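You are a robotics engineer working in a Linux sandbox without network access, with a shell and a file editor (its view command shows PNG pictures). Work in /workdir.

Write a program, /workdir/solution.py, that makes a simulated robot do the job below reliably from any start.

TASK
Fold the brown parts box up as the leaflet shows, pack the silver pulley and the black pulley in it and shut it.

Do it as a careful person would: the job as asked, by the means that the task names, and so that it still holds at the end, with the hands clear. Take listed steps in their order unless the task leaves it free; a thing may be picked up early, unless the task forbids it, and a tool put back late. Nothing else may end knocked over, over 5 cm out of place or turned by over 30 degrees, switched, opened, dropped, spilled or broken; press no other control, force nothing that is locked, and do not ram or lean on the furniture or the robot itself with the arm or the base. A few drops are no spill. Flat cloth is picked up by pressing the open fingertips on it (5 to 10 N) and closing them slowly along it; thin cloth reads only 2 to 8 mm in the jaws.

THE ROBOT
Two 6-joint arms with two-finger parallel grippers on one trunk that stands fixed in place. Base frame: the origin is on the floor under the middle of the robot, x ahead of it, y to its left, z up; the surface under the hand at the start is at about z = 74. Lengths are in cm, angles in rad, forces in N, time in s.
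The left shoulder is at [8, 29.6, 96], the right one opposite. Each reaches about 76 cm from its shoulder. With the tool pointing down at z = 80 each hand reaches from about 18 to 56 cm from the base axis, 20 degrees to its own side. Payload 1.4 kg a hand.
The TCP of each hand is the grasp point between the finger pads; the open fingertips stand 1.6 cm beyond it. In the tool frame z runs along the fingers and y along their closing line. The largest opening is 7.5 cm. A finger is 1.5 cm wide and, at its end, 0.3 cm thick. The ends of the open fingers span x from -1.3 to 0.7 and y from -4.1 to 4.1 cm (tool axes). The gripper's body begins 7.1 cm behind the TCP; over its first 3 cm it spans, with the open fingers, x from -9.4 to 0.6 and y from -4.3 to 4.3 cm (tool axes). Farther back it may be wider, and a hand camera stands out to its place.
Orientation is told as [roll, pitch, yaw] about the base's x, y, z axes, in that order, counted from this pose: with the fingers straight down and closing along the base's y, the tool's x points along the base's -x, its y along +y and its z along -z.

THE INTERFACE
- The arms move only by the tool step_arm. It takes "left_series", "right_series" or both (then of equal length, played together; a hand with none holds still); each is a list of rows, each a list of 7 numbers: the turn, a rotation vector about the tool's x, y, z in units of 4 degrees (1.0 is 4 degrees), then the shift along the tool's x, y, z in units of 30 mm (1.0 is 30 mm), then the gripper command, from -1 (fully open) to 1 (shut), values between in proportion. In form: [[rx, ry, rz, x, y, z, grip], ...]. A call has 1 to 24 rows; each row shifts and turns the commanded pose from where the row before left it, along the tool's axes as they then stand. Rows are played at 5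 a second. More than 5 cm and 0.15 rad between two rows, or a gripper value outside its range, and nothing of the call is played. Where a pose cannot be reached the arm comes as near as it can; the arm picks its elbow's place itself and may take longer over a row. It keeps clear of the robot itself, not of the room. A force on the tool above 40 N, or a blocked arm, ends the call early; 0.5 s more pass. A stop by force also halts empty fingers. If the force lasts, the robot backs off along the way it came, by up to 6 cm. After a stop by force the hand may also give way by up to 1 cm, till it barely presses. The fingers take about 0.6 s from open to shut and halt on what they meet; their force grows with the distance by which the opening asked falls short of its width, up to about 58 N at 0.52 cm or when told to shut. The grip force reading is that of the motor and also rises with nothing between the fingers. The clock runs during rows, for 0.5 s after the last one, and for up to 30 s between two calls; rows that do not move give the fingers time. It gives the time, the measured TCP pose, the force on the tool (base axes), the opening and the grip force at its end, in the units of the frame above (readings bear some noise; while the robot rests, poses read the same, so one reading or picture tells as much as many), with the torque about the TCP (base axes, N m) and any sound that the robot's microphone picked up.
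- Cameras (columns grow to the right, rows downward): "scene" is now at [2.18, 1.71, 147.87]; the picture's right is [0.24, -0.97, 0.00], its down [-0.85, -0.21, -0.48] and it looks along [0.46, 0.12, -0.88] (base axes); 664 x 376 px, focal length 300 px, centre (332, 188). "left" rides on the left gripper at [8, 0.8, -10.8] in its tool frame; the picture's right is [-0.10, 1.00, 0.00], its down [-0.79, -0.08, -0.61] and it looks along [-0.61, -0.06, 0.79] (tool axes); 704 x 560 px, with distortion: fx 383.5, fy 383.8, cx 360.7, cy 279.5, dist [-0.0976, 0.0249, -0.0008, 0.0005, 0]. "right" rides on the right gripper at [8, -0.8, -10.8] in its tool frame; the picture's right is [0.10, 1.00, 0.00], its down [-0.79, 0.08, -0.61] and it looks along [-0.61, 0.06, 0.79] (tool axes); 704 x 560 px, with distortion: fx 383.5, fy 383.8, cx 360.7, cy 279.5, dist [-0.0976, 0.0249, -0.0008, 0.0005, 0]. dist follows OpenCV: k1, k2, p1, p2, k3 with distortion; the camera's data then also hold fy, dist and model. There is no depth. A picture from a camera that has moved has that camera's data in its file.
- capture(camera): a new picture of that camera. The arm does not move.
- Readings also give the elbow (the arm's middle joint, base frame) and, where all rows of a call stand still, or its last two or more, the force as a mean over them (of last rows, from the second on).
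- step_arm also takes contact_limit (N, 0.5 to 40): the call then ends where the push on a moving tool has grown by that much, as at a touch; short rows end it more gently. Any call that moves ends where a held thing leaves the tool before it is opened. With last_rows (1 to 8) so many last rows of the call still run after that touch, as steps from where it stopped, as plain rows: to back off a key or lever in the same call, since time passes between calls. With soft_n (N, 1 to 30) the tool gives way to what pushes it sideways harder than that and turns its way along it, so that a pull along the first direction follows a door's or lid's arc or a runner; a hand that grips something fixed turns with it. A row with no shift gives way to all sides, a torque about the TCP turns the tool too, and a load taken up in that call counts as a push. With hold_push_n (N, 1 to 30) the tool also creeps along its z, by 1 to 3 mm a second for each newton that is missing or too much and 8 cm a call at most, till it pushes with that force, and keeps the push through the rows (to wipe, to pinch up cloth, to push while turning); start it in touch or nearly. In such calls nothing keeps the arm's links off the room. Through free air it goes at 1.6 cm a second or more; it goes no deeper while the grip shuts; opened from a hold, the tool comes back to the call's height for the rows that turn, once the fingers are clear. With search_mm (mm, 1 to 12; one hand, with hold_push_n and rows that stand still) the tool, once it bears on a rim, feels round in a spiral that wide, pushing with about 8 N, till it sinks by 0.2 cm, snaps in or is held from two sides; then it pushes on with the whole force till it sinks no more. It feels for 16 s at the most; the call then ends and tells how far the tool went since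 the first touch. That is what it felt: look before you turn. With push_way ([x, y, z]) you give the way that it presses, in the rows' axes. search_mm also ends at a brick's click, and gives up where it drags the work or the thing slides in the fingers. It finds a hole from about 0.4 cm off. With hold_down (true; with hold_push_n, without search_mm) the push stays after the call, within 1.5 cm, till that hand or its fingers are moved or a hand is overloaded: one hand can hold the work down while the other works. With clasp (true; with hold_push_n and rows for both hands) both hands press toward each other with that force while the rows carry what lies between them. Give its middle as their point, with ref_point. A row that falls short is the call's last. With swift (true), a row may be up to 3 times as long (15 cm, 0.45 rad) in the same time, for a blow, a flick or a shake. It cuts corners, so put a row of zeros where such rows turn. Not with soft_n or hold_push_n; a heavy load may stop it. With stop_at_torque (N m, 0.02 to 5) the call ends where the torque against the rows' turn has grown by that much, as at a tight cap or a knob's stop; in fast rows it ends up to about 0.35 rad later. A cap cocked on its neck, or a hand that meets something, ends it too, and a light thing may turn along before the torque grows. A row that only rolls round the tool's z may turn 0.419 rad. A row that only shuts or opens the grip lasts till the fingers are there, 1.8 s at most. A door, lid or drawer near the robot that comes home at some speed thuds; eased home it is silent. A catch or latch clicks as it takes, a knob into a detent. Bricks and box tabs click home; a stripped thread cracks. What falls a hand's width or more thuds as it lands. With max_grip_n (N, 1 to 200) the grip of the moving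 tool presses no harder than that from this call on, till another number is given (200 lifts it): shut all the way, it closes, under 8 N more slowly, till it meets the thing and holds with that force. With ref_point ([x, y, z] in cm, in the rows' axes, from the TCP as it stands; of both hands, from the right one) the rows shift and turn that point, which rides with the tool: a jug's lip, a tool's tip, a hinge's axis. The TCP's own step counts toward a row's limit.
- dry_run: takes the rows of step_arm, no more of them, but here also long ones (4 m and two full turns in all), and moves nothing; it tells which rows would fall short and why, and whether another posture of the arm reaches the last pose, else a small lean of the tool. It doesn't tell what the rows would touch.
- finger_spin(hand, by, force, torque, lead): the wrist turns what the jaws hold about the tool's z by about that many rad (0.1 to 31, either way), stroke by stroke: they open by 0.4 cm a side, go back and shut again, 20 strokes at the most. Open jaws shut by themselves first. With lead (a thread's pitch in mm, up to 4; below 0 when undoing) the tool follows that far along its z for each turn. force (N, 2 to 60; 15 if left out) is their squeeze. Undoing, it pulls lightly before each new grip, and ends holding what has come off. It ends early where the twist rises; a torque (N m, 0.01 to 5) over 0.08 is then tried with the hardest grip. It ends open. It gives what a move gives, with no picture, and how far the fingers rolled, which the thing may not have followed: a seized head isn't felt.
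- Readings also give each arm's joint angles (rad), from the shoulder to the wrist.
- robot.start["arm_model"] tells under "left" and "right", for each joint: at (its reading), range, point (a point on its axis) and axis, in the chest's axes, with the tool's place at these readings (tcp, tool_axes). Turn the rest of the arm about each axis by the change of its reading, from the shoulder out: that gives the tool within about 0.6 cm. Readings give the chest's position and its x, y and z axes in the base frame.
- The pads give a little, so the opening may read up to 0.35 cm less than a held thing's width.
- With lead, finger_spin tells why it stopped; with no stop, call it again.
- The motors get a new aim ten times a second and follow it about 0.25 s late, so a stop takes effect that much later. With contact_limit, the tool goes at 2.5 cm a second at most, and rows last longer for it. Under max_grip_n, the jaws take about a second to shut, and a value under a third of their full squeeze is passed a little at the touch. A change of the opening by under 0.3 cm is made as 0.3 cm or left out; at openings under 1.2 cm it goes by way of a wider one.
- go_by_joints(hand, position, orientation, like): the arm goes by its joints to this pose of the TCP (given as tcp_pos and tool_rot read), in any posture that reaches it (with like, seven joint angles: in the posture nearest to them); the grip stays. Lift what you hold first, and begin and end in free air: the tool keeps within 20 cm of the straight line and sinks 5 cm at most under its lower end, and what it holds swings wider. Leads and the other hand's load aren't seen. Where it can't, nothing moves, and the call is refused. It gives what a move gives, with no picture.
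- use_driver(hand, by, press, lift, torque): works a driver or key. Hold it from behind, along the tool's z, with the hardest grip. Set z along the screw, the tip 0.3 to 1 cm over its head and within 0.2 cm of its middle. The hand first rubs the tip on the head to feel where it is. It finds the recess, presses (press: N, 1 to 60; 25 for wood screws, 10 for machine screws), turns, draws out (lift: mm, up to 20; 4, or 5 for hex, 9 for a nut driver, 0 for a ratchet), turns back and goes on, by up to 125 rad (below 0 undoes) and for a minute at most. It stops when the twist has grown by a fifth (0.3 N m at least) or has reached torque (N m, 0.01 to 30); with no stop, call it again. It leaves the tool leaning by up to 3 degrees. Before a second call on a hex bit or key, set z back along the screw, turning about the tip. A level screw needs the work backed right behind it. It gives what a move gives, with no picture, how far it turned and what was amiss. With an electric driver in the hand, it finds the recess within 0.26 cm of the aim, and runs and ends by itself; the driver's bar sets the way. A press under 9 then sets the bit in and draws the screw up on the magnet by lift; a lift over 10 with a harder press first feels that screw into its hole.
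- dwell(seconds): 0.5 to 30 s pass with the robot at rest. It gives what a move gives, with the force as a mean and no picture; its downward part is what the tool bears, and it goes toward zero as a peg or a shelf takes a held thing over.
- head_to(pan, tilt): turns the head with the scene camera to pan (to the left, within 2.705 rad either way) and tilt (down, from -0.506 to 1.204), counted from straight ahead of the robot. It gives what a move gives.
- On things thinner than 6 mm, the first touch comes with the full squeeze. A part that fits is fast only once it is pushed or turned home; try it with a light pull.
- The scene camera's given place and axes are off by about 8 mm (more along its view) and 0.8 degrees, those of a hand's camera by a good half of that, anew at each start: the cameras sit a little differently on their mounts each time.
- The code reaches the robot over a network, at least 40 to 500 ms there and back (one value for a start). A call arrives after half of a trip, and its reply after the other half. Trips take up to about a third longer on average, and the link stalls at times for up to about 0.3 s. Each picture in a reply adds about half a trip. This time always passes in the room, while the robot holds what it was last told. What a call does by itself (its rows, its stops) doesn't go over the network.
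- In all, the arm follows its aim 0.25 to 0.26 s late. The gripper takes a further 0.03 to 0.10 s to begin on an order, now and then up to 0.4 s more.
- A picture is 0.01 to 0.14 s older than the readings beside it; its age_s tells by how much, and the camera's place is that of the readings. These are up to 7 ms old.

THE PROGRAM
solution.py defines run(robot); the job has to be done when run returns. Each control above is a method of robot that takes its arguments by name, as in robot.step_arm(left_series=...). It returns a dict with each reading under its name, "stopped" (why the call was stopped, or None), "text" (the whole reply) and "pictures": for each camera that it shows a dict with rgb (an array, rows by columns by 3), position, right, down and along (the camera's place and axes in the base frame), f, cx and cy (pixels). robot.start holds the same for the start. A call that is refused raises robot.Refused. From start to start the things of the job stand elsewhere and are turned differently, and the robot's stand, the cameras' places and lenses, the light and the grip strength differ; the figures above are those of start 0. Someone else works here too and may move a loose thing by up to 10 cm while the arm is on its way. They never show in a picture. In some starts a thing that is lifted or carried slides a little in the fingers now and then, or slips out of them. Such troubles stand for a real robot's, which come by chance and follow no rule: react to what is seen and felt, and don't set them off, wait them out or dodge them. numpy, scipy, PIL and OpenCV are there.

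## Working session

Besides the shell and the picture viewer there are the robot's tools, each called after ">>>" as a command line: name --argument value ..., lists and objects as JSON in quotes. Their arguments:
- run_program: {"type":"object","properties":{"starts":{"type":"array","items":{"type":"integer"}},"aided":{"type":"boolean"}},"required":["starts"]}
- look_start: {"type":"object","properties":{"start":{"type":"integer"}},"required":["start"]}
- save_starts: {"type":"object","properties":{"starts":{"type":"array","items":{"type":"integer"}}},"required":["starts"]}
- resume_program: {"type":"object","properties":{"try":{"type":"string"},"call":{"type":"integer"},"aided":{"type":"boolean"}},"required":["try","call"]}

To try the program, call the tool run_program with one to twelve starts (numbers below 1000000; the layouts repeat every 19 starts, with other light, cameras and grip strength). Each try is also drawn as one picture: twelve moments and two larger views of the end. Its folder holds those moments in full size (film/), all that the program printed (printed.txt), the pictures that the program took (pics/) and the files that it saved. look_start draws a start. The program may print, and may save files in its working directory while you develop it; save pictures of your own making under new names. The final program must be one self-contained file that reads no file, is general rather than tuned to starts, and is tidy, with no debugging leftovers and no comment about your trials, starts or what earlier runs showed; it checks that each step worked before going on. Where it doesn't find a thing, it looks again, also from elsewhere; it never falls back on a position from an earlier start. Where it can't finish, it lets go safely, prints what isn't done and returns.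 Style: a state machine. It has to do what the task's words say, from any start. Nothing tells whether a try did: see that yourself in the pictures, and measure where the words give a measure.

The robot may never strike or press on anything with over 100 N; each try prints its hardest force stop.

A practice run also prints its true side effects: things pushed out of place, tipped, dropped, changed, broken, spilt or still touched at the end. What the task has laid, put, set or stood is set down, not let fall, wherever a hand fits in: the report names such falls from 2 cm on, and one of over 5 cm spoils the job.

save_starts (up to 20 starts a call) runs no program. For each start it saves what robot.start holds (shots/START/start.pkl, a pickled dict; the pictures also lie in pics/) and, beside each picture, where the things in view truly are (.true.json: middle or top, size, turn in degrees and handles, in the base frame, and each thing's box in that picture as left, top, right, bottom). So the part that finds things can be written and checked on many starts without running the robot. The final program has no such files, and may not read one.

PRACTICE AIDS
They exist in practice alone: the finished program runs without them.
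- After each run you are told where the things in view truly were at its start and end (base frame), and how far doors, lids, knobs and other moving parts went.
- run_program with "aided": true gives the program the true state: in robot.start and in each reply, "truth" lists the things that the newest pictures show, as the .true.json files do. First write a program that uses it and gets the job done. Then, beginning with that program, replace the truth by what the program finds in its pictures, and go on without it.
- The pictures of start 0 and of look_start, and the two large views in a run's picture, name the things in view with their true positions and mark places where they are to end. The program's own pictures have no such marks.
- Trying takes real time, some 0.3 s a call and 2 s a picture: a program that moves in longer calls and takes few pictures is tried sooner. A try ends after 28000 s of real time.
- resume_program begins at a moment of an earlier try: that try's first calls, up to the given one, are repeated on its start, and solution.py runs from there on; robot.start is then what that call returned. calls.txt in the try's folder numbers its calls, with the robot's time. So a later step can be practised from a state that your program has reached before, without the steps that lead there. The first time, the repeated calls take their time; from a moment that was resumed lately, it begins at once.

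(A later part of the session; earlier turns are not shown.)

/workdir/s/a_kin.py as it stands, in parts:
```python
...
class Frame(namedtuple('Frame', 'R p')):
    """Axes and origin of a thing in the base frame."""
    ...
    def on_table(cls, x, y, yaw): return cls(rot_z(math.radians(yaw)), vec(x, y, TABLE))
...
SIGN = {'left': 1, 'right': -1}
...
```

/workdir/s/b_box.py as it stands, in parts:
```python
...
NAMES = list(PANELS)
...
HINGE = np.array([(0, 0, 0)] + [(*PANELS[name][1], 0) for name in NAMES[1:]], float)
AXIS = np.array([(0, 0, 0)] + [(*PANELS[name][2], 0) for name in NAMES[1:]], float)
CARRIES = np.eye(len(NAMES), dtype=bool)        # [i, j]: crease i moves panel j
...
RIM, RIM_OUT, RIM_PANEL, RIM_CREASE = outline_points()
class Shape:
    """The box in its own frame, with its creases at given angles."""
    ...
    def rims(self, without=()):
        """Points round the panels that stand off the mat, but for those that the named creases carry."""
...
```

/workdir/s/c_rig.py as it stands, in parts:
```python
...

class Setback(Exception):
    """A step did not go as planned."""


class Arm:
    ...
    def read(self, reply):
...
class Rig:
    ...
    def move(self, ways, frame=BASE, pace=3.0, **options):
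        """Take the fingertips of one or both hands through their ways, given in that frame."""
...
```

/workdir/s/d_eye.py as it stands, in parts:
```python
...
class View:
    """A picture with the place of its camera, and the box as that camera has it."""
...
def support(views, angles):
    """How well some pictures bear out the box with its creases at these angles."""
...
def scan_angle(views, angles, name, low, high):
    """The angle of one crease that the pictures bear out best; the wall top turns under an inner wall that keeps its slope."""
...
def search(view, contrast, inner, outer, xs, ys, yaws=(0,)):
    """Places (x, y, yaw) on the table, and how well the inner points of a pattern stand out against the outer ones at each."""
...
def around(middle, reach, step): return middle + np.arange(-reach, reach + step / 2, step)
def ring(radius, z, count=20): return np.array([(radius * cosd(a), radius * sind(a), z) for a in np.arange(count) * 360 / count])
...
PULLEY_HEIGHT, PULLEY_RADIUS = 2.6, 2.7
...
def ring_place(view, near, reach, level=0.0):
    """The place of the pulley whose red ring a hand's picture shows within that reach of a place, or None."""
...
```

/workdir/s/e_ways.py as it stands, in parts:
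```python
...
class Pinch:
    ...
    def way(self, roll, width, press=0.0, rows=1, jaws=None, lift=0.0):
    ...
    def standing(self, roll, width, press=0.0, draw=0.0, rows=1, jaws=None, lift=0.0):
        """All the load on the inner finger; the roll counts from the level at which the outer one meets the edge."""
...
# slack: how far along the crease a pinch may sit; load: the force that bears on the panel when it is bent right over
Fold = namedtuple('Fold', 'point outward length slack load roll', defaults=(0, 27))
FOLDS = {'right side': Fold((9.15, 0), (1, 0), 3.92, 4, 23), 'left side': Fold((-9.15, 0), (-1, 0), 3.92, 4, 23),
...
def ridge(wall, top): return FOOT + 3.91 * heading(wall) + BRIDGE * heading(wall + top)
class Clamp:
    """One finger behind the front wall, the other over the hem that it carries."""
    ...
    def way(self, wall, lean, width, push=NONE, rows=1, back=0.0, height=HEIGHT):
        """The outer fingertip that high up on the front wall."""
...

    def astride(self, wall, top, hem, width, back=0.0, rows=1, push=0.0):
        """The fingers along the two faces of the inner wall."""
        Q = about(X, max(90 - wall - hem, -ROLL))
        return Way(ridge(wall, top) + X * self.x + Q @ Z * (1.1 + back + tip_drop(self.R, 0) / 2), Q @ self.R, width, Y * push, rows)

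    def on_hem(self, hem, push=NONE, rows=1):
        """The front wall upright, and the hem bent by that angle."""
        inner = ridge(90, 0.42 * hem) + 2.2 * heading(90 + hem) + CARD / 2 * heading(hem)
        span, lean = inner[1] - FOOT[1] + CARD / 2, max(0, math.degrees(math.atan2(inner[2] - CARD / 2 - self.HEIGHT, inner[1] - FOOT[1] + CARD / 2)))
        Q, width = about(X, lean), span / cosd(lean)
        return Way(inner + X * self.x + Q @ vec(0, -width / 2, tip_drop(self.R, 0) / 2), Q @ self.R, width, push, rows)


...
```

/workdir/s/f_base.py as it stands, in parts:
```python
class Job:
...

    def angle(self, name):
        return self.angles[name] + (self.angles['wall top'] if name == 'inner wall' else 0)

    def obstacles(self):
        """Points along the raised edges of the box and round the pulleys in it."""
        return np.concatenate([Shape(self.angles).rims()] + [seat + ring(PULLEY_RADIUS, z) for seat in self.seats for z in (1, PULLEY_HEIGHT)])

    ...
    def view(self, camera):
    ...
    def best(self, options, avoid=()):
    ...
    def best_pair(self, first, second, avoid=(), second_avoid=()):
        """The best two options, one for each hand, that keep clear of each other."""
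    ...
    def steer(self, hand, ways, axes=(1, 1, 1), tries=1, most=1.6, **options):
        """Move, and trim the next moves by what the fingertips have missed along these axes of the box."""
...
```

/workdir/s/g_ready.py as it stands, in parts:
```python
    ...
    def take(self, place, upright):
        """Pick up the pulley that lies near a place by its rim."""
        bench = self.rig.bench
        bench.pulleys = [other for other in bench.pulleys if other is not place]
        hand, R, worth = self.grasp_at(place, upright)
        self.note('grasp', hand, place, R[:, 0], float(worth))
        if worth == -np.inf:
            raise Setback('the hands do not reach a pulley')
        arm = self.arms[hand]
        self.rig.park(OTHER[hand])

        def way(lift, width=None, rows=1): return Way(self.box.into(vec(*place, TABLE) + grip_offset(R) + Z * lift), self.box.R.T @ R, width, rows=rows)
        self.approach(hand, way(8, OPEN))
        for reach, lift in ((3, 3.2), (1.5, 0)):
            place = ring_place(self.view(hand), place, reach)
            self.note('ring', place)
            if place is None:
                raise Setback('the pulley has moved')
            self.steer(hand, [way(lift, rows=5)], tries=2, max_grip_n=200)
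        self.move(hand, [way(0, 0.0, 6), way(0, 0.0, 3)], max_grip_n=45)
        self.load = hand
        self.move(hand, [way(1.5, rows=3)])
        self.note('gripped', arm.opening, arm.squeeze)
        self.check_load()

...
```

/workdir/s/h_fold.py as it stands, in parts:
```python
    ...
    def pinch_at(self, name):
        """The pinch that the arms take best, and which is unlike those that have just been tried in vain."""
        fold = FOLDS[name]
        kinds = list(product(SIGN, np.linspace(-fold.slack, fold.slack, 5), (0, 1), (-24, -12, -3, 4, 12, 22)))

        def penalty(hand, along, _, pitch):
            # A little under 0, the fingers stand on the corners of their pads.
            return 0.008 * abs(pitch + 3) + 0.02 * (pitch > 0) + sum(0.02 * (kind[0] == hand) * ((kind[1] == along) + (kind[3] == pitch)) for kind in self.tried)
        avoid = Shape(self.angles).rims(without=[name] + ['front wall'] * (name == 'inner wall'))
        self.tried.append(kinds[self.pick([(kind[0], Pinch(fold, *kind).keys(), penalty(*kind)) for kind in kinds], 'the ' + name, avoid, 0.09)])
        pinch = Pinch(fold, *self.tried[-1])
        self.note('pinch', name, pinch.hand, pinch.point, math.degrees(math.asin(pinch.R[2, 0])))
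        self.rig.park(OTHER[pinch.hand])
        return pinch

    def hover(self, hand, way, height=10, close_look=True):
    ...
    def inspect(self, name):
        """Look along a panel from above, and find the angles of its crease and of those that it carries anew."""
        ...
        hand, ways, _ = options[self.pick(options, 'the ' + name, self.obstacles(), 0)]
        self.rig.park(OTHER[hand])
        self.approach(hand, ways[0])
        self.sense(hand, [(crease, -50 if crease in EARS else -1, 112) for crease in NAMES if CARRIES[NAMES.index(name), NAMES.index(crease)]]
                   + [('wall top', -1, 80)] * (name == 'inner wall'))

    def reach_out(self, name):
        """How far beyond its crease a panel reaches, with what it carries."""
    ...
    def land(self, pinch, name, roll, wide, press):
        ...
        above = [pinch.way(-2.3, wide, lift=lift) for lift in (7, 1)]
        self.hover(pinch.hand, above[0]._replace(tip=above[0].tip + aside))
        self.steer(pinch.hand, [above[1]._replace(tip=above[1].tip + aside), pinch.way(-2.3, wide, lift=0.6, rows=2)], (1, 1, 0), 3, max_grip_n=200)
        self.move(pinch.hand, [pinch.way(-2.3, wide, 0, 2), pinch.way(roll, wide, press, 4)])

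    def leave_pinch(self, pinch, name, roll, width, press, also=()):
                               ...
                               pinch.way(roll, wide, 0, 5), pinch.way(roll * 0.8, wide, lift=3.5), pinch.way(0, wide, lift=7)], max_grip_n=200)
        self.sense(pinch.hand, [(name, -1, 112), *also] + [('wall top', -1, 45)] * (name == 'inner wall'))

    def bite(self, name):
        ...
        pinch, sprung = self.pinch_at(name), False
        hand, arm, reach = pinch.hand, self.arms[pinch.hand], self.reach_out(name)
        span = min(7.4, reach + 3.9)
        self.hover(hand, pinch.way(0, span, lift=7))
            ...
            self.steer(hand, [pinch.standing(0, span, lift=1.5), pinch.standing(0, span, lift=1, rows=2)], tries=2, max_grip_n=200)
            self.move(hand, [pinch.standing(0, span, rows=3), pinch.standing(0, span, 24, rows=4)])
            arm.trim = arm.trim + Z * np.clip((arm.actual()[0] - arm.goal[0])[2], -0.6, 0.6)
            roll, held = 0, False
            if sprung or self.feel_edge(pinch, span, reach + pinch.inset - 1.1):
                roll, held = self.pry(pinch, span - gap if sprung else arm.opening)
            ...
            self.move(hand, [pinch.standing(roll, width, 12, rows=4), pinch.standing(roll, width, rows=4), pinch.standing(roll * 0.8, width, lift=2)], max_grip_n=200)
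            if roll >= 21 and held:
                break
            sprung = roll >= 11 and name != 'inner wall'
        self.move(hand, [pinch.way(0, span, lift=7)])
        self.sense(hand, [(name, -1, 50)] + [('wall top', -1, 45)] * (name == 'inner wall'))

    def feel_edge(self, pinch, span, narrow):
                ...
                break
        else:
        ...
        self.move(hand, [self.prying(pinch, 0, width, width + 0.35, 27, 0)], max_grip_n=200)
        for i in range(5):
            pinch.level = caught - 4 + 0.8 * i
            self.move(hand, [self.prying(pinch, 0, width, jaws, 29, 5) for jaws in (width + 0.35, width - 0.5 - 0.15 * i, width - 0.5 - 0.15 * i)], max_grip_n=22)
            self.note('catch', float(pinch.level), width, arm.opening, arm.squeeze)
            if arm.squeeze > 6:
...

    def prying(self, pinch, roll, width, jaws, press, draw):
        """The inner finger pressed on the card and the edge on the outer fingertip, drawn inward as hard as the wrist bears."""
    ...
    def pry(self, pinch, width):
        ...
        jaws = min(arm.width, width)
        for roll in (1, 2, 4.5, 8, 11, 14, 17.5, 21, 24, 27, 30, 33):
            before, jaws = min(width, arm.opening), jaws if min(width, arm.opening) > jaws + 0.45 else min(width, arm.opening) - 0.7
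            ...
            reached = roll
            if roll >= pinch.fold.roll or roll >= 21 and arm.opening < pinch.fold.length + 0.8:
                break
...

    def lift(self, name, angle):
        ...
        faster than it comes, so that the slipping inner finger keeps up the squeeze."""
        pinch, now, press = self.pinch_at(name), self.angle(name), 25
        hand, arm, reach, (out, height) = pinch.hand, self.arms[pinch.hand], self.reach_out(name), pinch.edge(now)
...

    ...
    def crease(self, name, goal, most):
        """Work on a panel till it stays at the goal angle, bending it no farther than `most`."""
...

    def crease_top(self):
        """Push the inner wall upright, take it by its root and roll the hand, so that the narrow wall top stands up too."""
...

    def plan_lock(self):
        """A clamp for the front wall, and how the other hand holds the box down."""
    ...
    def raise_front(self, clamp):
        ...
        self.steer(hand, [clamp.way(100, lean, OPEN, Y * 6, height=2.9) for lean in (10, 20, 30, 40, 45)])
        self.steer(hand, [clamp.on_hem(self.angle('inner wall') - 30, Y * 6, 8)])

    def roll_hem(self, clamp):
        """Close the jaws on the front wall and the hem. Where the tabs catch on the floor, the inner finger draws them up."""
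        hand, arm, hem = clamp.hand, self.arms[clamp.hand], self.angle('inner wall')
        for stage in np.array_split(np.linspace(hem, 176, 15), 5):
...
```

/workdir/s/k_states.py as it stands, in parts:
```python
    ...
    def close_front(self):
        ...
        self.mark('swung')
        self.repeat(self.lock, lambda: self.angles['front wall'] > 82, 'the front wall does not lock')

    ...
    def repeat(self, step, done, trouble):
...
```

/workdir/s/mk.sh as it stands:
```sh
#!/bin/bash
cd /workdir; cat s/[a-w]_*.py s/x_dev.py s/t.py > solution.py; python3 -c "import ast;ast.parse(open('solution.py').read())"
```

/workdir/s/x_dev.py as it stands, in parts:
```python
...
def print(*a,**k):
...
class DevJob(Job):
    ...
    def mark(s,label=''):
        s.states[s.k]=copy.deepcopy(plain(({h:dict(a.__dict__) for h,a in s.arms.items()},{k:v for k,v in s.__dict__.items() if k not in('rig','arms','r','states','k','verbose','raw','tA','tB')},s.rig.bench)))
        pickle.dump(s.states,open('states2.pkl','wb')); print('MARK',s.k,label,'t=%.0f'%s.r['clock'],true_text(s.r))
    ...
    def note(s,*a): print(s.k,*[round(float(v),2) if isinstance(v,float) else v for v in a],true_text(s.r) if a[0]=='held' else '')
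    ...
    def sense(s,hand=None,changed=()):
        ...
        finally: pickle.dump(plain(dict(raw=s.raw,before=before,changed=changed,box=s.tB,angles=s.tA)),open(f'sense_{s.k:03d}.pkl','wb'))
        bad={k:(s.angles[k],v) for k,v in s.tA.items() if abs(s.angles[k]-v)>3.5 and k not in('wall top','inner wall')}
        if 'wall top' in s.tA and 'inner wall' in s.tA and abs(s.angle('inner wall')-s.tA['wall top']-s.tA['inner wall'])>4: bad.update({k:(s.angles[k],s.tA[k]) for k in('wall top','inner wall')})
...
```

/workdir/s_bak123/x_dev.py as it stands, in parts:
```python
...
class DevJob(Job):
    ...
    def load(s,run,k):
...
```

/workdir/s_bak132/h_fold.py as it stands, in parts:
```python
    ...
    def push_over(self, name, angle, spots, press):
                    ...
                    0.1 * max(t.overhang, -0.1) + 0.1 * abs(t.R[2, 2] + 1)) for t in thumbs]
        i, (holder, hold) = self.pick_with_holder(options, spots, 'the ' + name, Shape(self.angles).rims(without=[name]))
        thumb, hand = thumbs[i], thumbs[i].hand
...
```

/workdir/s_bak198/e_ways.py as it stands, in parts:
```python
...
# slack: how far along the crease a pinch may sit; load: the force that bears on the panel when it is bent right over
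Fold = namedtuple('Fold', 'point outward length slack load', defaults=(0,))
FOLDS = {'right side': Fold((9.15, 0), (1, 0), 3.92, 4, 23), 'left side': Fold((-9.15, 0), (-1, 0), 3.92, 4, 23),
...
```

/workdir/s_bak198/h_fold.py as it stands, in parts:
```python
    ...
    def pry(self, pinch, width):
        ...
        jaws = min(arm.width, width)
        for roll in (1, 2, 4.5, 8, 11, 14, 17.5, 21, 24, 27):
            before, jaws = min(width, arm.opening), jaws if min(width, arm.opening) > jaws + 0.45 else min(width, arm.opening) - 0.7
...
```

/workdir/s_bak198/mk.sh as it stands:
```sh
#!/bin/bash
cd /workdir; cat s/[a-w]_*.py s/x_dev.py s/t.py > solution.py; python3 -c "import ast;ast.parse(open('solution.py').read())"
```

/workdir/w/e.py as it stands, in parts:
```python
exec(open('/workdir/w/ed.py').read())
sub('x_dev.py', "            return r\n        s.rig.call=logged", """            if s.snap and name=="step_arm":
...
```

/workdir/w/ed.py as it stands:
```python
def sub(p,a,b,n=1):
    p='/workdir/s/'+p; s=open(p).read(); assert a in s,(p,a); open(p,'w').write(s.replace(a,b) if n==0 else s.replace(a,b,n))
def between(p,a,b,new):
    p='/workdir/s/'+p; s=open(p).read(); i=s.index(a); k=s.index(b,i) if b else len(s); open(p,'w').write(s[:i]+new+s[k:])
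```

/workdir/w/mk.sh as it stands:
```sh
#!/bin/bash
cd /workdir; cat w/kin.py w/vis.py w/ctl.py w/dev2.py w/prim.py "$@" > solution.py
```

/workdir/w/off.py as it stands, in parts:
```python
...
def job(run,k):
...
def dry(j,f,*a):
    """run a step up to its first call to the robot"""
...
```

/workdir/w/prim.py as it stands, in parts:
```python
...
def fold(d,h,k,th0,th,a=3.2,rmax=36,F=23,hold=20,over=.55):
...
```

```bash
cd /workdir; grep -hE " swing |held front|clamp |MARK.*(upright|clamped|swung)" runs/17[0-5]*/log.txt runs/16*/log.txt runs/158*/log.txt | cut -c1-170 | tail -50
```

```text
1027 swing right 4 [-0.98  0.   -0.17] [ 0.   15.    0.63] [ 0.    0.88 -0.47] 
1041 held front wall 0.27 RS=89 LFE=90 RFE=89 LBE=92 RBE=90 FW=10 WT=57 IW=56 BW=7 LID=3 B(37.2,3.5,75.9,15.0,11)
1046 swing right 4 [-0.98  0.   -0.17] [ 0.   15.    0.63] [ 0.    0.88 -0.47] 
1060 held front wall 0.23 RS=89 LFE=90 RFE=90 LBE=92 RBE=90 FW=7 WT=47 IW=68 BW=7 LID=4 B(37.2,3.6,75.9,15.0,10)
1082 swing right 4 [-0.98  0.   -0.17] [ 0.   15.    0.63] [ 0.    0.88 -0.47] 
1095 held front wall 0.23 RS=89 LFE=90 RFE=89 LBE=92 RBE=90 FW=8 WT=49 IW=66 BW=7 LID=3 B(36.8,3.1,75.9,17.0,11)
1100 swing right 4 [-0.98  0.   -0.17] [ 0.   15.    0.63] [ 0.    0.88 -0.47] 
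1114 held front wall 0.23 RS=89 LFE=90 RFE=90 LBE=92 RBE=90 FW=5 WT=46 IW=70 BW=6 LID=4 B(36.8,3.1,75.9,17.0,10)
1119 swing right 4 [-0.98  0.   -0.17] [ 0.   15.    0.63] [ 0.    0.88 -0.47] 
1134 held front wall 0.23 RS=89 LFE=90 RFE=90 LBE=92 RBE=90 FW=7 WT=48 IW=68 BW=7 LID=4 B(36.8,3.1,75.9,17.0,11)
1027 swing right 4 [-0.98  0.   -0.17] [ 0.   15.    0.63] [ 0.    0.88 -0.47] 
1042 held front wall 0.23 RS=89 LFE=90 RFE=89 RBE=90 FW=71 WT=31 IW=24 B(37.0,4.2,74.2,16.0,0)
MARK 1047 swung t=2951 LS=90 RS=90 LFE=90 RFE=90 RBE=90 FW=31 WT=36 IW=51 B(37.1,4.0,74.2,16.0,0)
768 held front wall 2.91 LS=86 RS=90 LFE=103 RFE=96 RBE=92 FW=34 WT=92 IW=34 B(44.0,6.9,74.2,4.0,0)
786 held front wall 5.8 0.0 LS=86 RS=90 LFE=88 RFE=92 RBE=92 FW=44 WT=65 IW=41 B(44.0,7.2,74.1,4.0,0)
790 clamp right 0 [-0.87  0.   -0.5 ] [ 0.  15.   0.3] [-1.  0.  0.] 
MARK 807 upright t=2032 LS=87 RS=90 LFE=89 RFE=92 RBE=92 FW=87 WT=50 IW=41 BW=4 B(43.9,7.3,74.7,4.0,4)
MARK 821 clamped t=2058 LS=89 RS=90 LFE=90 RFE=90 RBE=92 FW=90 WT=70 IW=110 B(43.9,7.8,74.3,4.0,1)
1049 held front wall 0.42 LS=90 RS=91 LFE=90 RFE=94 LBE=92 RBE=90 WT=82 IW=46 B(35.8,8.1,74.2,16.0,0)
1061 held front wall 0.0 LS=90 RS=90 LFE=90 RFE=90 LBE=92 RBE=90 FW=4 WT=83 IW=93 B(36.1,8.0,74.2,14.0,0)
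1072 held front wall 0.42 LS=90 RS=90 LFE=90 RFE=99 LBE=92 RBE=89 FW=2 WT=83 IW=44 B(35.0,9.9,74.2,13.0,0)
1092 held front wall 4.94 0.1 LS=90 RS=92 LFE=90 RFE=92 LBE=92 RBE=89 FW=5 WT=46 IW=56 B(36.3,8.7,74.2,14.0,0)
1104 held front wall 0.0 LS=90 RS=92 LFE=90 RFE=120 LBE=92 RBE=89 WT=78 IW=92 B(36.1,6.9,74.2,12.0,0)
1124 held front wall 5.21 0.0 LS=90 RS=92 LFE=90 RFE=100 LBE=92 RBE=89 FW=5 WT=46 IW=56 B(35.7,9.2,74.2,12.0,0)
1145 held front wall 5.14 0.0 LS=90 RS=92 LFE=90 RFE=100 LBE=92 RBE=89 FW=5 WT=46 IW=56 B(35.9,9.7,74.1,11.0,0)
1166 held front wall 5.19 0.0 LS=90 RS=92 LFE=90 RFE=98 LBE=92 RBE=89 FW=5 WT=46 IW=56 B(36.2,10.0,74.2,11.0,0)
1187 held front wall 5.23 0.1 LS=90 RS=92 LFE=90 RFE=102 LBE=92 RBE=89 FW=4 WT=46 IW=56 B(37.0,9.7,74.2,11.0,0)
1208 held front wall 5.23 0.0 LS=90 RS=92 LFE=90 RFE=99 LBE=92 RBE=89 FW=4 WT=46 IW=56 B(37.6,9.6,74.2,10.0,0)
1232 held front wall 5.21 0.0 LS=90 RS=92 LFE=90 RFE=103 LBE=92 RBE=89 FW=4 WT=46 IW=56 B(38.0,9.7,74.1,10.0,0)
1253 held front wall 5.23 0.0 LS=90 RS=92 LFE=90 RFE=92 LBE=92 RBE=89 FW=5 WT=46 IW=56 B(38.8,9.2,74.2,10.0,0)
1265 held front wall 0.36 LS=90 RS=89 LFE=90 RFE=96 LBE=92 RBE=89 FW=3 WT=87 IW=38 B(38.0,10.7,74.2,8.0,0)
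1276 held front wall 0.42 LS=90 RS=90 LFE=90 RFE=93 LBE=92 RBE=89 FW=3 WT=81 IW=45 B(38.2,11.0,74.2,9.0,0)
1287 held front wall 0.34 LS=90 RS=90 LFE=90 RFE=95 LBE=92 RBE=89 FW=2 WT=89 IW=37 B(38.5,11.4,74.2,9.0,0)
1298 held front wall 0.34 LS=90 RS=90 LFE=90 RFE=94 LBE=92 RBE=89 FW=2 WT=87 IW=39 B(38.5,11.6,74.2,9.0,0)
1309 held front wall 0.34 LS=89 RS=90 LFE=90 RFE=96 LBE=92 RBE=89 FW=3 WT=88 IW=37 B(38.7,11.8,74.2,9.0,0)
1320 held front wall 0.36 LS=89 RS=90 LFE=90 RFE=99 LBE=92 RBE=89 FW=4 WT=86 IW=40 B(38.5,11.4,74.2,9.0,0)
1331 held front wall 0.36 LS=89 RS=90 LFE=90 RFE=98 LBE=91 RBE=89 FW=4 WT=89 IW=36 B(38.7,11.5,74.2,9.0,0)
1342 held front wall 0.36 LS=89 RS=90 LFE=90 RFE=98 LBE=91 RBE=89 FW=4 WT=89 IW=37 B(38.9,11.8,74.2,9.0,0)
1356 held front wall 0.38 LS=89 RS=90 LFE=90 RFE=103 LBE=91 RBE=89 FW=5 WT=85 IW=40 B(39.1,11.1,74.2,9.0,0)
1367 held front wall 0.4 LS=89 RS=89 LFE=90 RFE=94 LBE=91 RBE=89 FW=4 WT=83 IW=42 B(38.8,10.9,74.1,9.0,0)
1387 held front wall 5.21 0.0 LS=89 RS=92 LFE=90 RFE=92 LBE=91 RBE=89 FW=5 WT=46 IW=55 B(40.1,9.9,74.2,10.0,0)
1408 held front wall 5.25 0.2 LS=89 RS=92 LFE=89 RFE=97 LBE=91 RBE=89 FW=5 WT=46 IW=56 B(40.2,10.3,74.1,8.0,0)
1429 held front wall 5.14 0.1 LS=89 RS=92 LFE=89 RFE=93 LBE=91 RBE=89 FW=5 WT=46 IW=56 B(40.4,10.2,74.2,7.0,0)
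1450 held front wall 5.19 0.0 LS=89 RS=92 LFE=89 RFE=98 LBE=91 RBE=89 FW=4 WT=46 IW=56 B(40.7,10.1,74.2,6.0,0)
1471 held front wall 5.14 0.0 LS=89 RS=92 LFE=89 RFE=99 LBE=91 RBE=89 FW=5 WT=46 IW=56 B(40.8,10.1,74.1,5.0,0)
1492 held front wall 5.14 0.0 LS=89 RS=92 LFE=89 RFE=96 LBE=91 RBE=89 FW=4 WT=46 IW=56 B(41.2,10.0,74.1,4.0,0)
1513 held front wall 4.94 0.0 LS=89 RS=92 LFE=89 RFE=97 LBE=91 RBE=89 FW=5 WT=46 IW=56 B(41.3,10.1,74.1,4.0,0)
1534 held front wall 5.25 0.0 LS=89 RS=92 LFE=89 RFE=97 LBE=91 RBE=89 FW=4 WT=46 IW=57 B(41.2,10.2,74.2,3.0,0)
```

```bash
cd /workdir; sed -n '/^def ring_place/,/^def /p' s/d_eye.py; ls runs/203_start26/pics | tail -12
```

```text
def ring_place(view, near, reach, level=0.0):
    """The place of the pulley whose red ring a hand's picture shows within that reach of a place, or None."""
    contrast, top = np.clip(view.red, 0, 0.5).astype('f4'), level + PULLEY_HEIGHT
    for reach, step in ((reach, 0.25), (0.3, 0.05)):
        places, scores = search(view, contrast, ring(1.5, top), np.r_[ring(0.9, top), ring(2.1, top)], around(near[0], reach, step), around(near[1], reach, step))
        near = places[np.argmax(scores), :2]
    return near if scores.max() > 0.2 else None
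110_right.json
110_right.png
113_right.json
113_right.png
117_scene.json
117_scene.png
118_scene.json
118_scene.png
120_right.json
120_right.png
123_right.json
123_right.png
```

```bash
cd /workdir; ls -d s_bak*| tr '\n' ' '; grep -h "MOST_GIVE\|0\.3[0-9]*, 0\.3" s_bak1[5-8]*/c_rig.py | sort | uniq -c; cat > /tmp/o.py <<'EOF'
exec(open('/workdir/w/off.py').read())
j=job('203_start23',604)
j.angles.update({'front wall':0,'wall top':69,'inner wall':0})
now,top,hem,angle=0,69,69,58
clamps = [Clamp(hand, yaw, pitch, x) for hand in SIGN for yaw in (0, 180) for pitch in (-30, -20, -10, 0, 12, 24) for x in (-4, -2, 0, 2, 4)]
options = [(c.hand, [c.astride(now, top, hem, 4, 6)] + [c.astride(wall, top, hem, 4) for wall in (now, 35, angle)], 0.002 * abs(c.x) + 0.1 * abs(c.R[2, 0])) for c in clamps]
for spots in ([(0,15)],[(0,11)],[(x,y) for x in (-4,0,4) for y in (0,3.5,6)]):
  holds=j.holds(spots); print(spots[:2])
  for yaw in (-10,0,12):
    for y in (1,8,14):
        row=[]
        for x in (34,37,40,43):
            j.box=Frame.on_table(x,y,yaw)
            w,c=j.best_pair(options,holds,(),Shape(j.angles).rims()); row.append('%5.2f'%w)
        print(yaw,y,*row, c and (holds[c[1]][1][1].tip,holds[c[1]][1][1].R[:,0],clamps[c[0]].R[:,0],clamps[c[0]].x))
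EOF
python3 /tmp/o.py
```

```text
s_bak108 s_bak123 s_bak130 s_bak132 s_bak151 s_bak156 s_bak170 s_bak173 s_bak176 s_bak196 s_bak198       5         return forward(self.hand, np.clip(q + give / max(1, np.abs(give).max() / MOST_GIVE), LOWEST + 0.02, HIGHEST - 0.02))[:2]
      5 MOST_GIVE = 0.18        # a joint is never asked to stand farther than this beyond its place, in rad
[(0, 15)]
-10 1 -0.09  -inf -0.20 -0.02 (array([ 0.  , 15.  ,  0.63]), array([ 0.  ,  0.88, -0.47]), array([-0.87,  0.  , -0.5 ]), -2)
-10 8  -inf  -inf  -inf  -inf None
-10 14  -inf  -inf  -inf  -inf None
0 1 -0.08 -0.13 -0.05  0.05 (array([ 0.  , 15.  ,  0.63]), array([ 0.  ,  0.88, -0.47]), array([-0.87,  0.  , -0.5 ]), -4)
0 8  -inf  -inf -0.06  0.05 (array([ 0.  , 15.  ,  0.63]), array([ 0.  ,  0.88, -0.47]), array([-0.87,  0.  , -0.5 ]), -4)
0 14  -inf  -inf  -inf  -inf None
12 1 -0.10 -0.11  0.03  0.09 (array([ 0.  , 15.  ,  0.63]), array([ 0.44,  0.76, -0.47]), array([-0.87,  0.  , -0.5 ]), -4)
12 8  -inf -0.11 -0.01  0.07 (array([ 0.  , 15.  ,  0.45]), array([-0.85,  0.49,  0.21]), array([-0.87,  0.  , -0.5 ]), -4)
12 14  -inf  -inf -0.12  0.07 (array([ 0.  , 15.  ,  0.45]), array([-0.85,  0.49,  0.21]), array([-0.87,  0.  , -0.5 ]), -4)
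[(0, 11)]
-10 1  -inf  -inf  -inf  -inf None
-10 8  -inf  -inf  -inf  -inf None
-10 14  -inf  -inf  -inf  -inf None
0 1  -inf  -inf  -inf -0.21 (array([ 0.  , 11.  ,  0.63]), array([ 0.44,  0.76, -0.47]), array([-0.87,  0.  , -0.5 ]), -4)
0 8  -inf  -inf  -inf  -inf None
0 14  -inf  -inf  -inf  -inf None
12 1  -inf  -inf  -inf  -inf None
12 8  -inf  -inf  -inf  -inf None
12 14  -inf  -inf  -inf  -inf None
[(-4, 0), (-4, 3.5)]
-10 1  -inf  -inf  -inf  -inf None
-10 8  -inf  -inf  -inf  -inf None
-10 14  -inf  -inf  -inf  -inf None
0 1  -inf  -inf  -inf -0.13 (array([4.  , 6.  , 0.63]), array([ 0.44,  0.76, -0.47]), array([-0.87,  0.  , -0.5 ]), -4)
0 8  -inf  -inf  -inf -0.15 (array([4.  , 6.  , 0.45]), array([-0.  , -0.98,  0.21]), array([-0.87,  0.  , -0.5 ]), -4)
0 14  -inf  -inf  -inf  -inf None
12 1  -inf  -inf -0.19 -0.17 (array([4.  , 6.  , 0.63]), array([ 0.44,  0.76, -0.47]), array([-0.87,  0.  , -0.5 ]), -4)
12 8  -inf  -inf -0.19 -0.15 (array([4.  , 6.  , 0.45]), array([-0.  , -0.98,  0.21]), array([-0.87,  0.  , -0.5 ]), -4)
12 14  -inf  -inf -0.18 -0.15 (array([4.  , 6.  , 0.45]), array([-0.  , -0.98,  0.21]), array([-0.87,  0.  , -0.5 ]), -4)
```

View /workdir/runs/203_start26/pics/123_right.png

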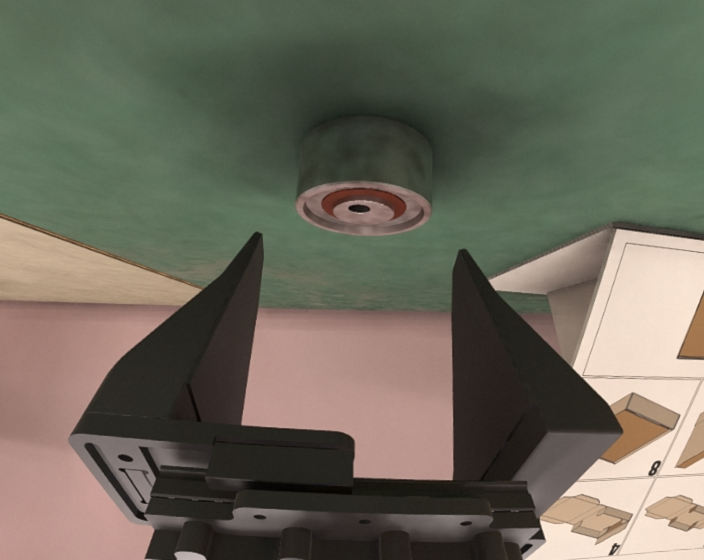

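```bash
cd /workdir; cp -r s s_bak203; grep -n "def rims" -A8 s/b_box.py; grep -n "inner wall\|wall top" s/[a-gi-w]_*.py | cut -c1-190; for s in 23 31 36; do grep catch runs/203_start$s/log.txt | awk '{printf "%s/%s ",$3,$6; if($6>6) printf " | "}'; echo; done; python3 w/pry.py 203 | grep -E "^ +[01]\.|MARK|wall|side" | cut -c1-40 | head -50
```

```text
79:    def rims(self, without=()):
80-        """Points round the panels that stand off the mat, but for those that the named creases carry."""
81-        points = self.points()
82-        return points[(points[:, 2] > 0.8) & ~CARRIES[[NAMES.index(name) for name in without]].any(0)[RIM_PANEL]][::2]
83-
84-    def hits(self, eye, rays):
85-        """How far along each ray the plane of each panel is met within its outline."""
86-        start, way = np.einsum('ikj,ik->ij', self.R, eye - self.p)[:, None], rays @ self.R
87-        far = -start[..., 2] / (way[..., 2] + 1e-12)
s/b_box.py:20:    'wall top': ('front wall', (0, -12.07), (-1, 0), _sym([(8.9, -12.73), (8.9, -12.07)])),
s/b_box.py:21:    'inner wall': ('wall top', (0, -12.73), (-1, 0), _sym([(3.25, -16.47), (3.4, -16.77), (6.7, -16.77), (6.85, -16.47), (8.6, -16.47), (8.89, -12.73)])),
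s/d_eye.py:175:    """The angle of one crease that the pictures bear out best; the wall top turns under an inner wall that keeps its slope."""
s/d_eye.py:177:    lever = 1.5 if name == 'wall top' else np.abs(np.cross(RIM[CARRIES[i][RIM_PANEL]] - HINGE[i], AXIS[i])).max()
s/d_eye.py:178:    trials = [{**angles, 'inner wall': angles['inner wall'] + (name == 'wall top') * (angles[name] - a), name: a}
s/e_ways.py:7:BRIDGE = 0.66       # width of the wall top
s/e_ways.py:74:         'inner wall': Fold((0, -12.73), (0, -1), 3.74, 2.2, roll=33), 'front wall': Fold((0, -8.16), (0, -1), 3.91, 3),
s/e_ways.py:105:        """The fingers along the two faces of the inner wall."""
s/f_base.py:9:        return self.angles[name] + (self.angles['wall top'] if name == 'inner wall' else 0)
s/k_states.py:26:        self.crease('inner wall', 38, 118)
s/k_states.py:27:        self.repeat(self.crease_top, lambda: self.angle('inner wall') > 70, 'the wall top does not stay bent')
s/k_states.py:108:    'bend the hem': (Job.bend_hem, ['inner wall'], 'close the front'),
-5.6/0.1 -4.8/3.8 -4.0/22.7  | -5.6/0.0 -4.8/0.4 -4.0/11.0  | -4.3/22.2  | 
-6.9/0.1 -6.1/0.2 -5.3/11.4  | -4.3/5.9 -3.5/8.0  | -4.3/22.3  | 
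-6.9/0.1 -6.1/1.9 -5.3/10.6  | -4.3/2.4 -3.5/10.4  | -5.6/2.4 -4.8/13.6  | -3.0/16.0  | 
179 RS side left [9.15 4. 0.3 ] -3.0
    0.9 -6.8 0 | 0 
    1.2 -4.0 27 | 42  1:0/2.4/g24/22 2:2
    MARK 219 rest 21
219 RS side left [9.15 4. 0.3 ] -3.0
    MARK 232 rest 43
232 RS side left [9.15 4. 0.3 ] -3.0
    MARK 247 rest 72
247 RS side left [9.15 4. 0.3 ] -3.0
    MARK 264 rest 89
264 LS side left [-9.15 4. 0.3 ] -3.0
    0.9 -4.0 27 | 33  1:0/1.5/g17/28 2:0
    MARK 293 rest 15
293 LS side left [-9.15 4. 0.3 ] -3.0
    MARK 305 rest 38
305 LS side left [-9.15 4. 0.3 ] -3.0
    MARK 317 rest 68
317 LS side left [-9.15 4. 0.3 ] -3.0
    MARK 333 rest 86
    MARK 333 rest 86
    MARK 356 rest 0
    MARK 410 rest 86
    MARK 425 rest 86
    MARK 438 rest 86
    MARK 460 rest 81
    MARK 476 rest 0
    MARK 489 rest 0
    MARK 515 rest 86
    MARK 515 rest 86
    0.9 -4.3 33 | 48  1:0/2.4/g26/28 2:0
    MARK 544 rest 15
    MARK 557 rest 22
    MARK 570 rest 32
    MARK 582 rest 54
    0.24 | 129 
    MARK 604 rest 69
    0.24 | 110 
    0.24 | 110 
    0.24 | 101 
close the front: the front wall does not
    MARK 661 rest 69
    0.24 | 105 
    0.24 | 100 
    0.24 | 99 
close the front: the front wall does not
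    MARK 726 rest 69
    0.24 | 107 
    0.24 | 99 
    0.24 | 99 
close the front: the front wall does not
```

```bash
cd /workdir; sed -n 172,186p s/d_eye.py; cat > /tmp/e1.py <<'EOF'
exec(open('/workdir/w/ed.py').read())
# hem as one panel
sub('e_ways.py',"'inner wall': Fold((0, -12.73), (0, -1), 3.74, 2.2, roll=33), 'front wall': Fold((0, -8.16), (0, -1), 3.91, 3),","'wall top': Fold((0, -12.07), (0, -1), 4.4, 2.2), 'front wall': Fold((0, -8.16), (0, -1), 4, 2),")
sub('e_ways.py',"slack load roll', defaults=(0, 27))","slack load', defaults=(0,))")
between('e_ways.py',"    def astride(","    def on_hem(","")
sub('e_ways.py',"ridge(90, 0.42 * hem)","ridge(90, min(hem, 90))")
between('f_base.py',"    def angle(self","    def obstacles","")
sub('h_fold.py',"self.angle(name)","self.angles[name]",0)
sub('h_fold.py',"rims(without=[name] + ['front wall'] * (name == 'inner wall'))","rims(without=[name])")
sub('h_fold.py',"""NAMES.index(crease)]]
                   + [('wall top', -1, 80)] * (name == 'inner wall'))""","NAMES.index(crease)]])")
sub('h_fold.py',"[(name, -1, 112), *also] + [('wall top', -1, 45)] * (name == 'inner wall'))","[(name, -1, 112), *also])")
sub('h_fold.py',"[(name, -1, 50)] + [('wall top', -1, 45)] * (name == 'inner wall'))","[(name, -1, 50)])")
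sub('h_fold.py',"sprung = roll >= 11 and name != 'inner wall'","sprung = roll >= 11")
between('h_fold.py',"    def crease_top(","    def plan_lock(","")
sub('h_fold.py',"clamp.on_hem(self.angle('inner wall') - 30","clamp.on_hem(self.hem() - 30")
sub('h_fold.py',"self.arms[clamp.hand], self.angle('inner wall')","self.arms[clamp.hand], self.hem()")
sub('h_fold.py',"    def plan_lock(","    def hem(self): return self.angles['wall top'] + self.angles['inner wall']\n\n    def plan_lock(")
between('h_fold.py',"        hand, arm, reach = pinch.hand, self.arms[pinch.hand], self.reach_out(name)\n        span","            self.move(hand, [pinch.standing(0, span, rows=3)",'''        hand, arm, length = pinch.hand, self.arms[pinch.hand], pinch.fold.length
        span, aside = min(7.4, length + 3.9), pinch.out * max(0, self.reach_out(name) - length - 0.2)
        pinch.inset = span - length - 0.9
        self.hover(hand, shifted(pinch.way(0, span, lift=7), aside))
        for gap in (0.9, 1.2, 0.6, 1.5, 0.8):
            pinch.inset, pinch.level = span - length - gap, pinch.level + 1.5 if sprung else 4
            self.steer(hand, [shifted(pinch.standing(0, span, lift=1.5), aside), pinch.standing(0, span, lift=1, rows=2)], tries=2, max_grip_n=200)
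''')
sub('h_fold.py',"reach + pinch.inset - 1.1","length + pinch.inset - 1.1")
sub('h_fold.py',"""        self.hover(pinch.hand, above[0]._replace(tip=above[0].tip + aside))
        self.steer(pinch.hand, [above[1]._replace(tip=above[1].tip + aside), pinch""","""        self.hover(pinch.hand, shifted(above[0], aside))
        self.steer(pinch.hand, [shifted(above[1], aside), pinch""")
sub('c_rig.py',"\n\nclass Setback(","\n\ndef shifted(way, by): return way._replace(tip=way.tip + by)\n\n\nclass Setback(")
between('h_fold.py',"        for i in range(5):\n            pinch.level = caught","            self.note('catch'",'''        for i, pinch.level in enumerate(np.arange(min(caught - 4, -5.6), caught, 0.8)):
            narrow = width - 0.5 - 0.15 * min(i, 4)
            self.move(hand, [self.prying(pinch, 0, width, jaws, 29, 5) for jaws in (width + 0.35, narrow, narrow)], max_grip_n=22)
''')
sub('h_fold.py',"17.5, 21, 24, 27, 30, 33):","17.5, 21, 24, 27):")
sub('h_fold.py',"if roll >= pinch.fold.roll or roll >= 21 and","if roll >= 21 and")
between('k_states.py',"        self.crease('inner wall', 38","        self.repeat(self.lock",'''        self.crease('wall top', 62, 132)

    def close_front(self):
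        self.crease('front wall', 20, 85)
''')
sub('k_states.py',"(Job.bend_hem, ['inner wall']","(Job.bend_hem, ['wall top']")
sub('d_eye.py',"return near if scores.max() > 0.2 else None","return near if scores.max() > least else None")
sub('d_eye.py',"def ring_place(view, near, reach, level=0.0):","def ring_place(view, near, reach, least, level=0.0):")
sub('g_ready.py',"for reach, lift in ((3, 3.2), (1.5, 0)):\n            place = ring_place(self.view(hand), place, reach)","for reach, least, lift in ((3, 0.15, 3.2), (1.5, 0.08, 0)):\n            place = ring_place(self.view(hand), place, reach, least)")
EOF
python3 /tmp/e1.py; grep -n "ring_place\|self.angle(\|\.angle(" s/[a-x]*.py | cut -c1-150;  sed -n '/^def search(/,/^def /p' s/d_eye.py
```

```text
def scan_angle(views, angles, name, low, high):
    """The angle of one crease that the pictures bear out best; the wall top turns under an inner wall that keeps its slope."""
    i = NAMES.index(name)
    lever = 1.5 if name == 'wall top' else np.abs(np.cross(RIM[CARRIES[i][RIM_PANEL]] - HINGE[i], AXIS[i])).max()
    trials = [{**angles, 'inner wall': angles['inner wall'] + (name == 'wall top') * (angles[name] - a), name: a}
              for a in np.arange(low, high, 9 / lever)]
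    return max(trials, key=lambda trial: support(views, trial))


def search(view, contrast, inner, outer, xs, ys, yaws=(0,)):
    """Places (x, y, yaw) on the table, and how well the inner points of a pattern stand out against the outer ones at each."""
    spots = np.array([(x, y, TABLE) for x in xs for y in ys])

s/d_eye.py:288:def ring_place(view, near, reach, least, level=0.0):
s/g_ready.py:113:            place = ring_place(self.view(hand), place, reach, least)
s/x_dev.py:28:    return Frame.on_table(c.real,c.imag,math.degrees(np.angle(z)))
s/x_dev.py:77:        if 'wall top' in s.tA and 'inner wall' in s.tA and abs(s.angle('inner wall')-s.tA['wall top']-s.tA['inner wall'])>4: bad.update(
def search(view, contrast, inner, outer, xs, ys, yaws=(0,)):
    """Places (x, y, yaw) on the table, and how well the inner points of a pattern stand out against the outer ones at each."""
    spots = np.array([(x, y, TABLE) for x in xs for y in ys])

    def mean(points, yaw):
        pixels = view.project(spots[:, None] + points @ about(Z, yaw).T)
        return (view.sample(contrast, pixels) * view.shows(pixels, 0)).mean(1)
    return np.array([(x, y, yaw) for yaw in yaws for x, y, _ in spots]), np.concatenate([mean(inner, yaw) - mean(outer, yaw) for yaw in yaws])


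def around(middle, reach, step): return middle + np.arange(-reach, reach + step / 2, step)
```

```bash
cd /workdir; cat > /tmp/e1.py <<'EOF'
exec(open('/workdir/w/ed.py').read())
between('d_eye.py',"def scan_angle(","\n\ndef search(",'''def scan_angle(views, angles, name, low, high):
    """The angle of one crease that the pictures bear out best."""
    i = NAMES.index(name)
    lever = np.abs(np.cross(RIM[CARRIES[i][RIM_PANEL]] - HINGE[i], AXIS[i])).max()
    return max(({**angles, name: angle} for angle in np.arange(low, high, 9 / lever)), key=lambda trial: support(views, trial))
''')
sub('d_eye.py',"least, level=0.0):","least):")
sub('d_eye.py',"contrast, top = np.clip(view.red, 0, 0.5).astype('f4'), level + PULLEY_HEIGHT","contrast, top = np.clip(view.red, 0, 0.5).astype('f4'), PULLEY_HEIGHT")
sub('h_fold.py',"min(caught - 4, -5.6)","min(caught - 4, -6)")
sub('x_dev.py',"s.angle('inner wall')","s.hem()")
sub('x_dev.py',"for k,v in s.tA.items() if abs(s.angles[k]-v)>3.5 and k not in('wall top','inner wall')}","for k,v in s.tA.items() if abs(s.angles[k]-v)>3.5}")
sub('x_dev.py',"        s.states[s.k]=copy","        if hasattr(s,'stop') and s.stop in label: s.limit=s.k\n        s.states[s.k]=copy")
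EOF
python3 /tmp/e1.py; cat > s/t.py <<'EOF'


PATIENCE=1
def run(robot):
    j=DevJob(robot,'203_start23',515); j.limit=1150
    try: j.run('bend the hem')
    except SystemExit as e: print(e)
EOF
sh s/mk.sh; cat > /tmp/o.py <<'EOF'
exec(open('/workdir/w/off.py').read())
import json
j=job('203_start26',102)
for n in (120,123):
    d=json.load(open(f'/workdir/runs/203_start26/pics/{n}_right.json')); d['rgb']=cv2.imread(f'/workdir/runs/203_start26/pics/{n}_right.png')[...,::-1].copy()
    cam=Frame(np.array([d['right'],d['down'],d['along']]).T,np.array(d['position']))
    v=View(d,cam,j.box)
    for top in (2.6,2.2):
        c=np.clip(v.red,0,.5).astype('f4'); p,s=search(v,c,ring(1.5,top),np.r_[ring(.9,top),ring(2.1,top)],around(63.5,5,.15),around(-7,5,.15)); print(n,top,p[s.argmax()],s.max().round(2),np.percentile(s,[50,90]).round(2))
j=job('203_start23',515)
dry(j,'bend_hem')
j=job('203_start23',604); j.angles.update({'front wall':0,'wall top':69,'inner wall':0})
dry(j,'close_front'); print(j.reach_out('front wall'))
j.angles['front wall']=22; j.tried=[]; dry(j,'close_front')
EOF
python3 /tmp/o.py
```

```text
120 2.6 [65.55 -6.75  0.  ] 0.2 [0.   0.02]
120 2.2 [66.15 -6.75  0.  ] 0.19 [0.   0.02]
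123 2.6 [66.9  -7.65  0.  ] 0.11 [0.   0.02]
123 2.2 [67.35 -7.8   0.  ] 0.09 [0.   0.02]
515 worth the wall top 0.22 
515 pinch wall top right [ -1.1  -12.07   0.3 ] -3.0 
  0.0s
604 worth the front wall 0.15 
604 pinch front wall right [ 0.   -8.16  0.3 ] -12.0 
  0.0s
5.48681897799932
604 worth the front wall 0.22 
604 clamp right 0 [-0.87  0.   -0.5 ] [ 0.  15.   0.3] [-1.  0.  0.] 
  0.1s
```

```bash
cd /workdir; sed -i 's/((3, 0.15, 3.2), (1.5, 0.08, 0))/((3, 0.1, 3.2), (1.5, 0.06, 0))/' s/g_ready.py; sh s/mk.sh
```

```text
(no output)
```

>>> resume_program --try "203_start23" --call 515 --aided true

```text
start 23: the program ran to its end; ended at 1907 s after 175 calls; force stops 0; side effects: none; picture: runs/204_start23/film.png
truly, at the start (base frame, cm): brown parts box middle [45.0, 7.9, 74.1], turned 27.0 degrees; silver pulley middle [52.7, -17.1, 75.3], turned -102.0 degrees; brown parts box inside top [44.9, 8.0, 74.3], turned 27.0 degrees; black pulley middle [32.8, -14.7, 75.3], turned 156.0 degrees; brown parts box left back ear middle [30.6, 11.7, 74.1], turned to 0.0 degrees (shut 90.0, open 0.0); brown parts box left lid wing middle [26.8, 21.0, 74.1], turned to 0.0 degrees (shut 90.0, open 0.0); brown parts box left side middle [35.1, 2.8, 74.1], turned to 0.0 degrees (shut 90.0, open 0.0); brown parts box back wall middle [40.4, 16.9, 74.1], turned to -0.0 degrees (shut 90.0, open 0.0); brown parts box lid middle [36.0, 25.4, 74.1], turned to 0.0 degrees (shut 90.0, open 0.0); brown parts box left front ear middle [39.8, -6.3, 74.1], turned to 0.0 degrees (shut 90.0, open 0.0); brown parts box right back ear middle [50.3, 21.9, 74.1], turned to 0.0 degrees (shut 90.0, open 0.0); brown parts box lid flap middle [31.8,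 33.6, 74.1], turned to 0.0 degrees (shut 90.0, open 0.0); brown parts box front wall middle [49.7, -1.1, 74.1], turned to -0.0 degrees (shut 90.0, open 0.0); brown parts box right lid wing middle [44.9, 30.3, 74.1], turned to 0.0 degrees (shut 90.0, open 0.0); brown parts box right side middle [54.9, 13.0, 74.1], turned to 0.0 degrees (shut 90.0, open 0.0); brown parts box wall top middle [50.7, -3.2, 74.1], turned to 0.0 degrees (shut 90.0, open 0.0)
truly, at the end (base frame, cm): brown parts box middle [39.3, 2.7, 74.2], turned 11.0 degrees; silver pulley middle [28.6, -27.1, 75.3], turned -102.0 degrees; brown parts box inside top [39.3, 2.9, 74.3], turned 11.0 degrees; black pulley middle [40.2, -26.7, 75.3], turned 152.0 degrees; brown parts box lid flap middle [33.7, 31.0, 74.2], turned to 0.0 degrees (shut 90.0, open 0.0); brown parts box lid middle [35.5, 22.0, 74.1], turned to 0.0 degrees (shut 90.0, open 0.0); brown parts box left lid wing middle [25.5, 20.3, 74.2], turned to 0.1 degrees (shut 90.0, open 0.0); brown parts box right lid wing middle [45.4, 24.3, 74.2], turned to 0.1 degrees (shut 90.0, open 0.0); brown parts box back wall middle [37.4, 12.6, 74.2], turned to -0.0 degrees (shut 90.0, open 0.0); brown parts box right back ear middle [44.9, 11.9, 76.4], turned to 87.3 degrees (shut 90.0, open 0.0); brown parts box inner wall middle [41.2, -6.9, 79.3], turned to 0.9 degrees (shut 90.0, open 0.0); brown parts box wall top middle [41.4, -7.9, 77.2], turned to 70.0 degrees (shut 90.0, open 0.0); brown parts box left front ear middle [33.7, -6.1, 76.5], turned to 96.0 degrees (shut 90.0, open 0.0); brown parts box front wall middle [41.2, -6.7, 75.5], turned to 45.3 degrees (shut 90.0, open 0.0)
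truly, parts that move: brown parts box left back ear turns from 90 (shut) to 0 (open) degrees: 0 at the start, -17.6 to 142.3 on the way, 84.1 at the end; brown parts box left lid wing turns from 90 (shut) to 0 (open) degrees: 0 at the start, 0 to 0.1 on the way, 0.1 at the end; brown parts box left side turns from 90 (shut) to 0 (open) degrees: 0 at the start, 0 to 143.7 on the way, 78.1 at the end; brown parts box back wall turns from 90 (shut) to 0 (open) degrees: -0 at the start, -0.7 to 5.7 on the way, -0 at the end; brown parts box lid turns from 90 (shut) to 0 (open) degrees: 0 at the start, -0.1 to 0.6 on the way, 0 at the end; brown parts box left front ear turns from 90 (shut) to 0 (open) degrees: 0 at the start, -17.2 to 164.8 on the way, 96 at the end; brown parts box right back ear turns from 90 (shut) to 0 (open) degrees: 0 at the start, -30.1 to 147.7 on the way, 87.3 at the end; brown parts box lid flap turns from 90 (shut) to 0 (open) degrees: 0 at the start, 0 to 0 on the way, 0 at the end
```

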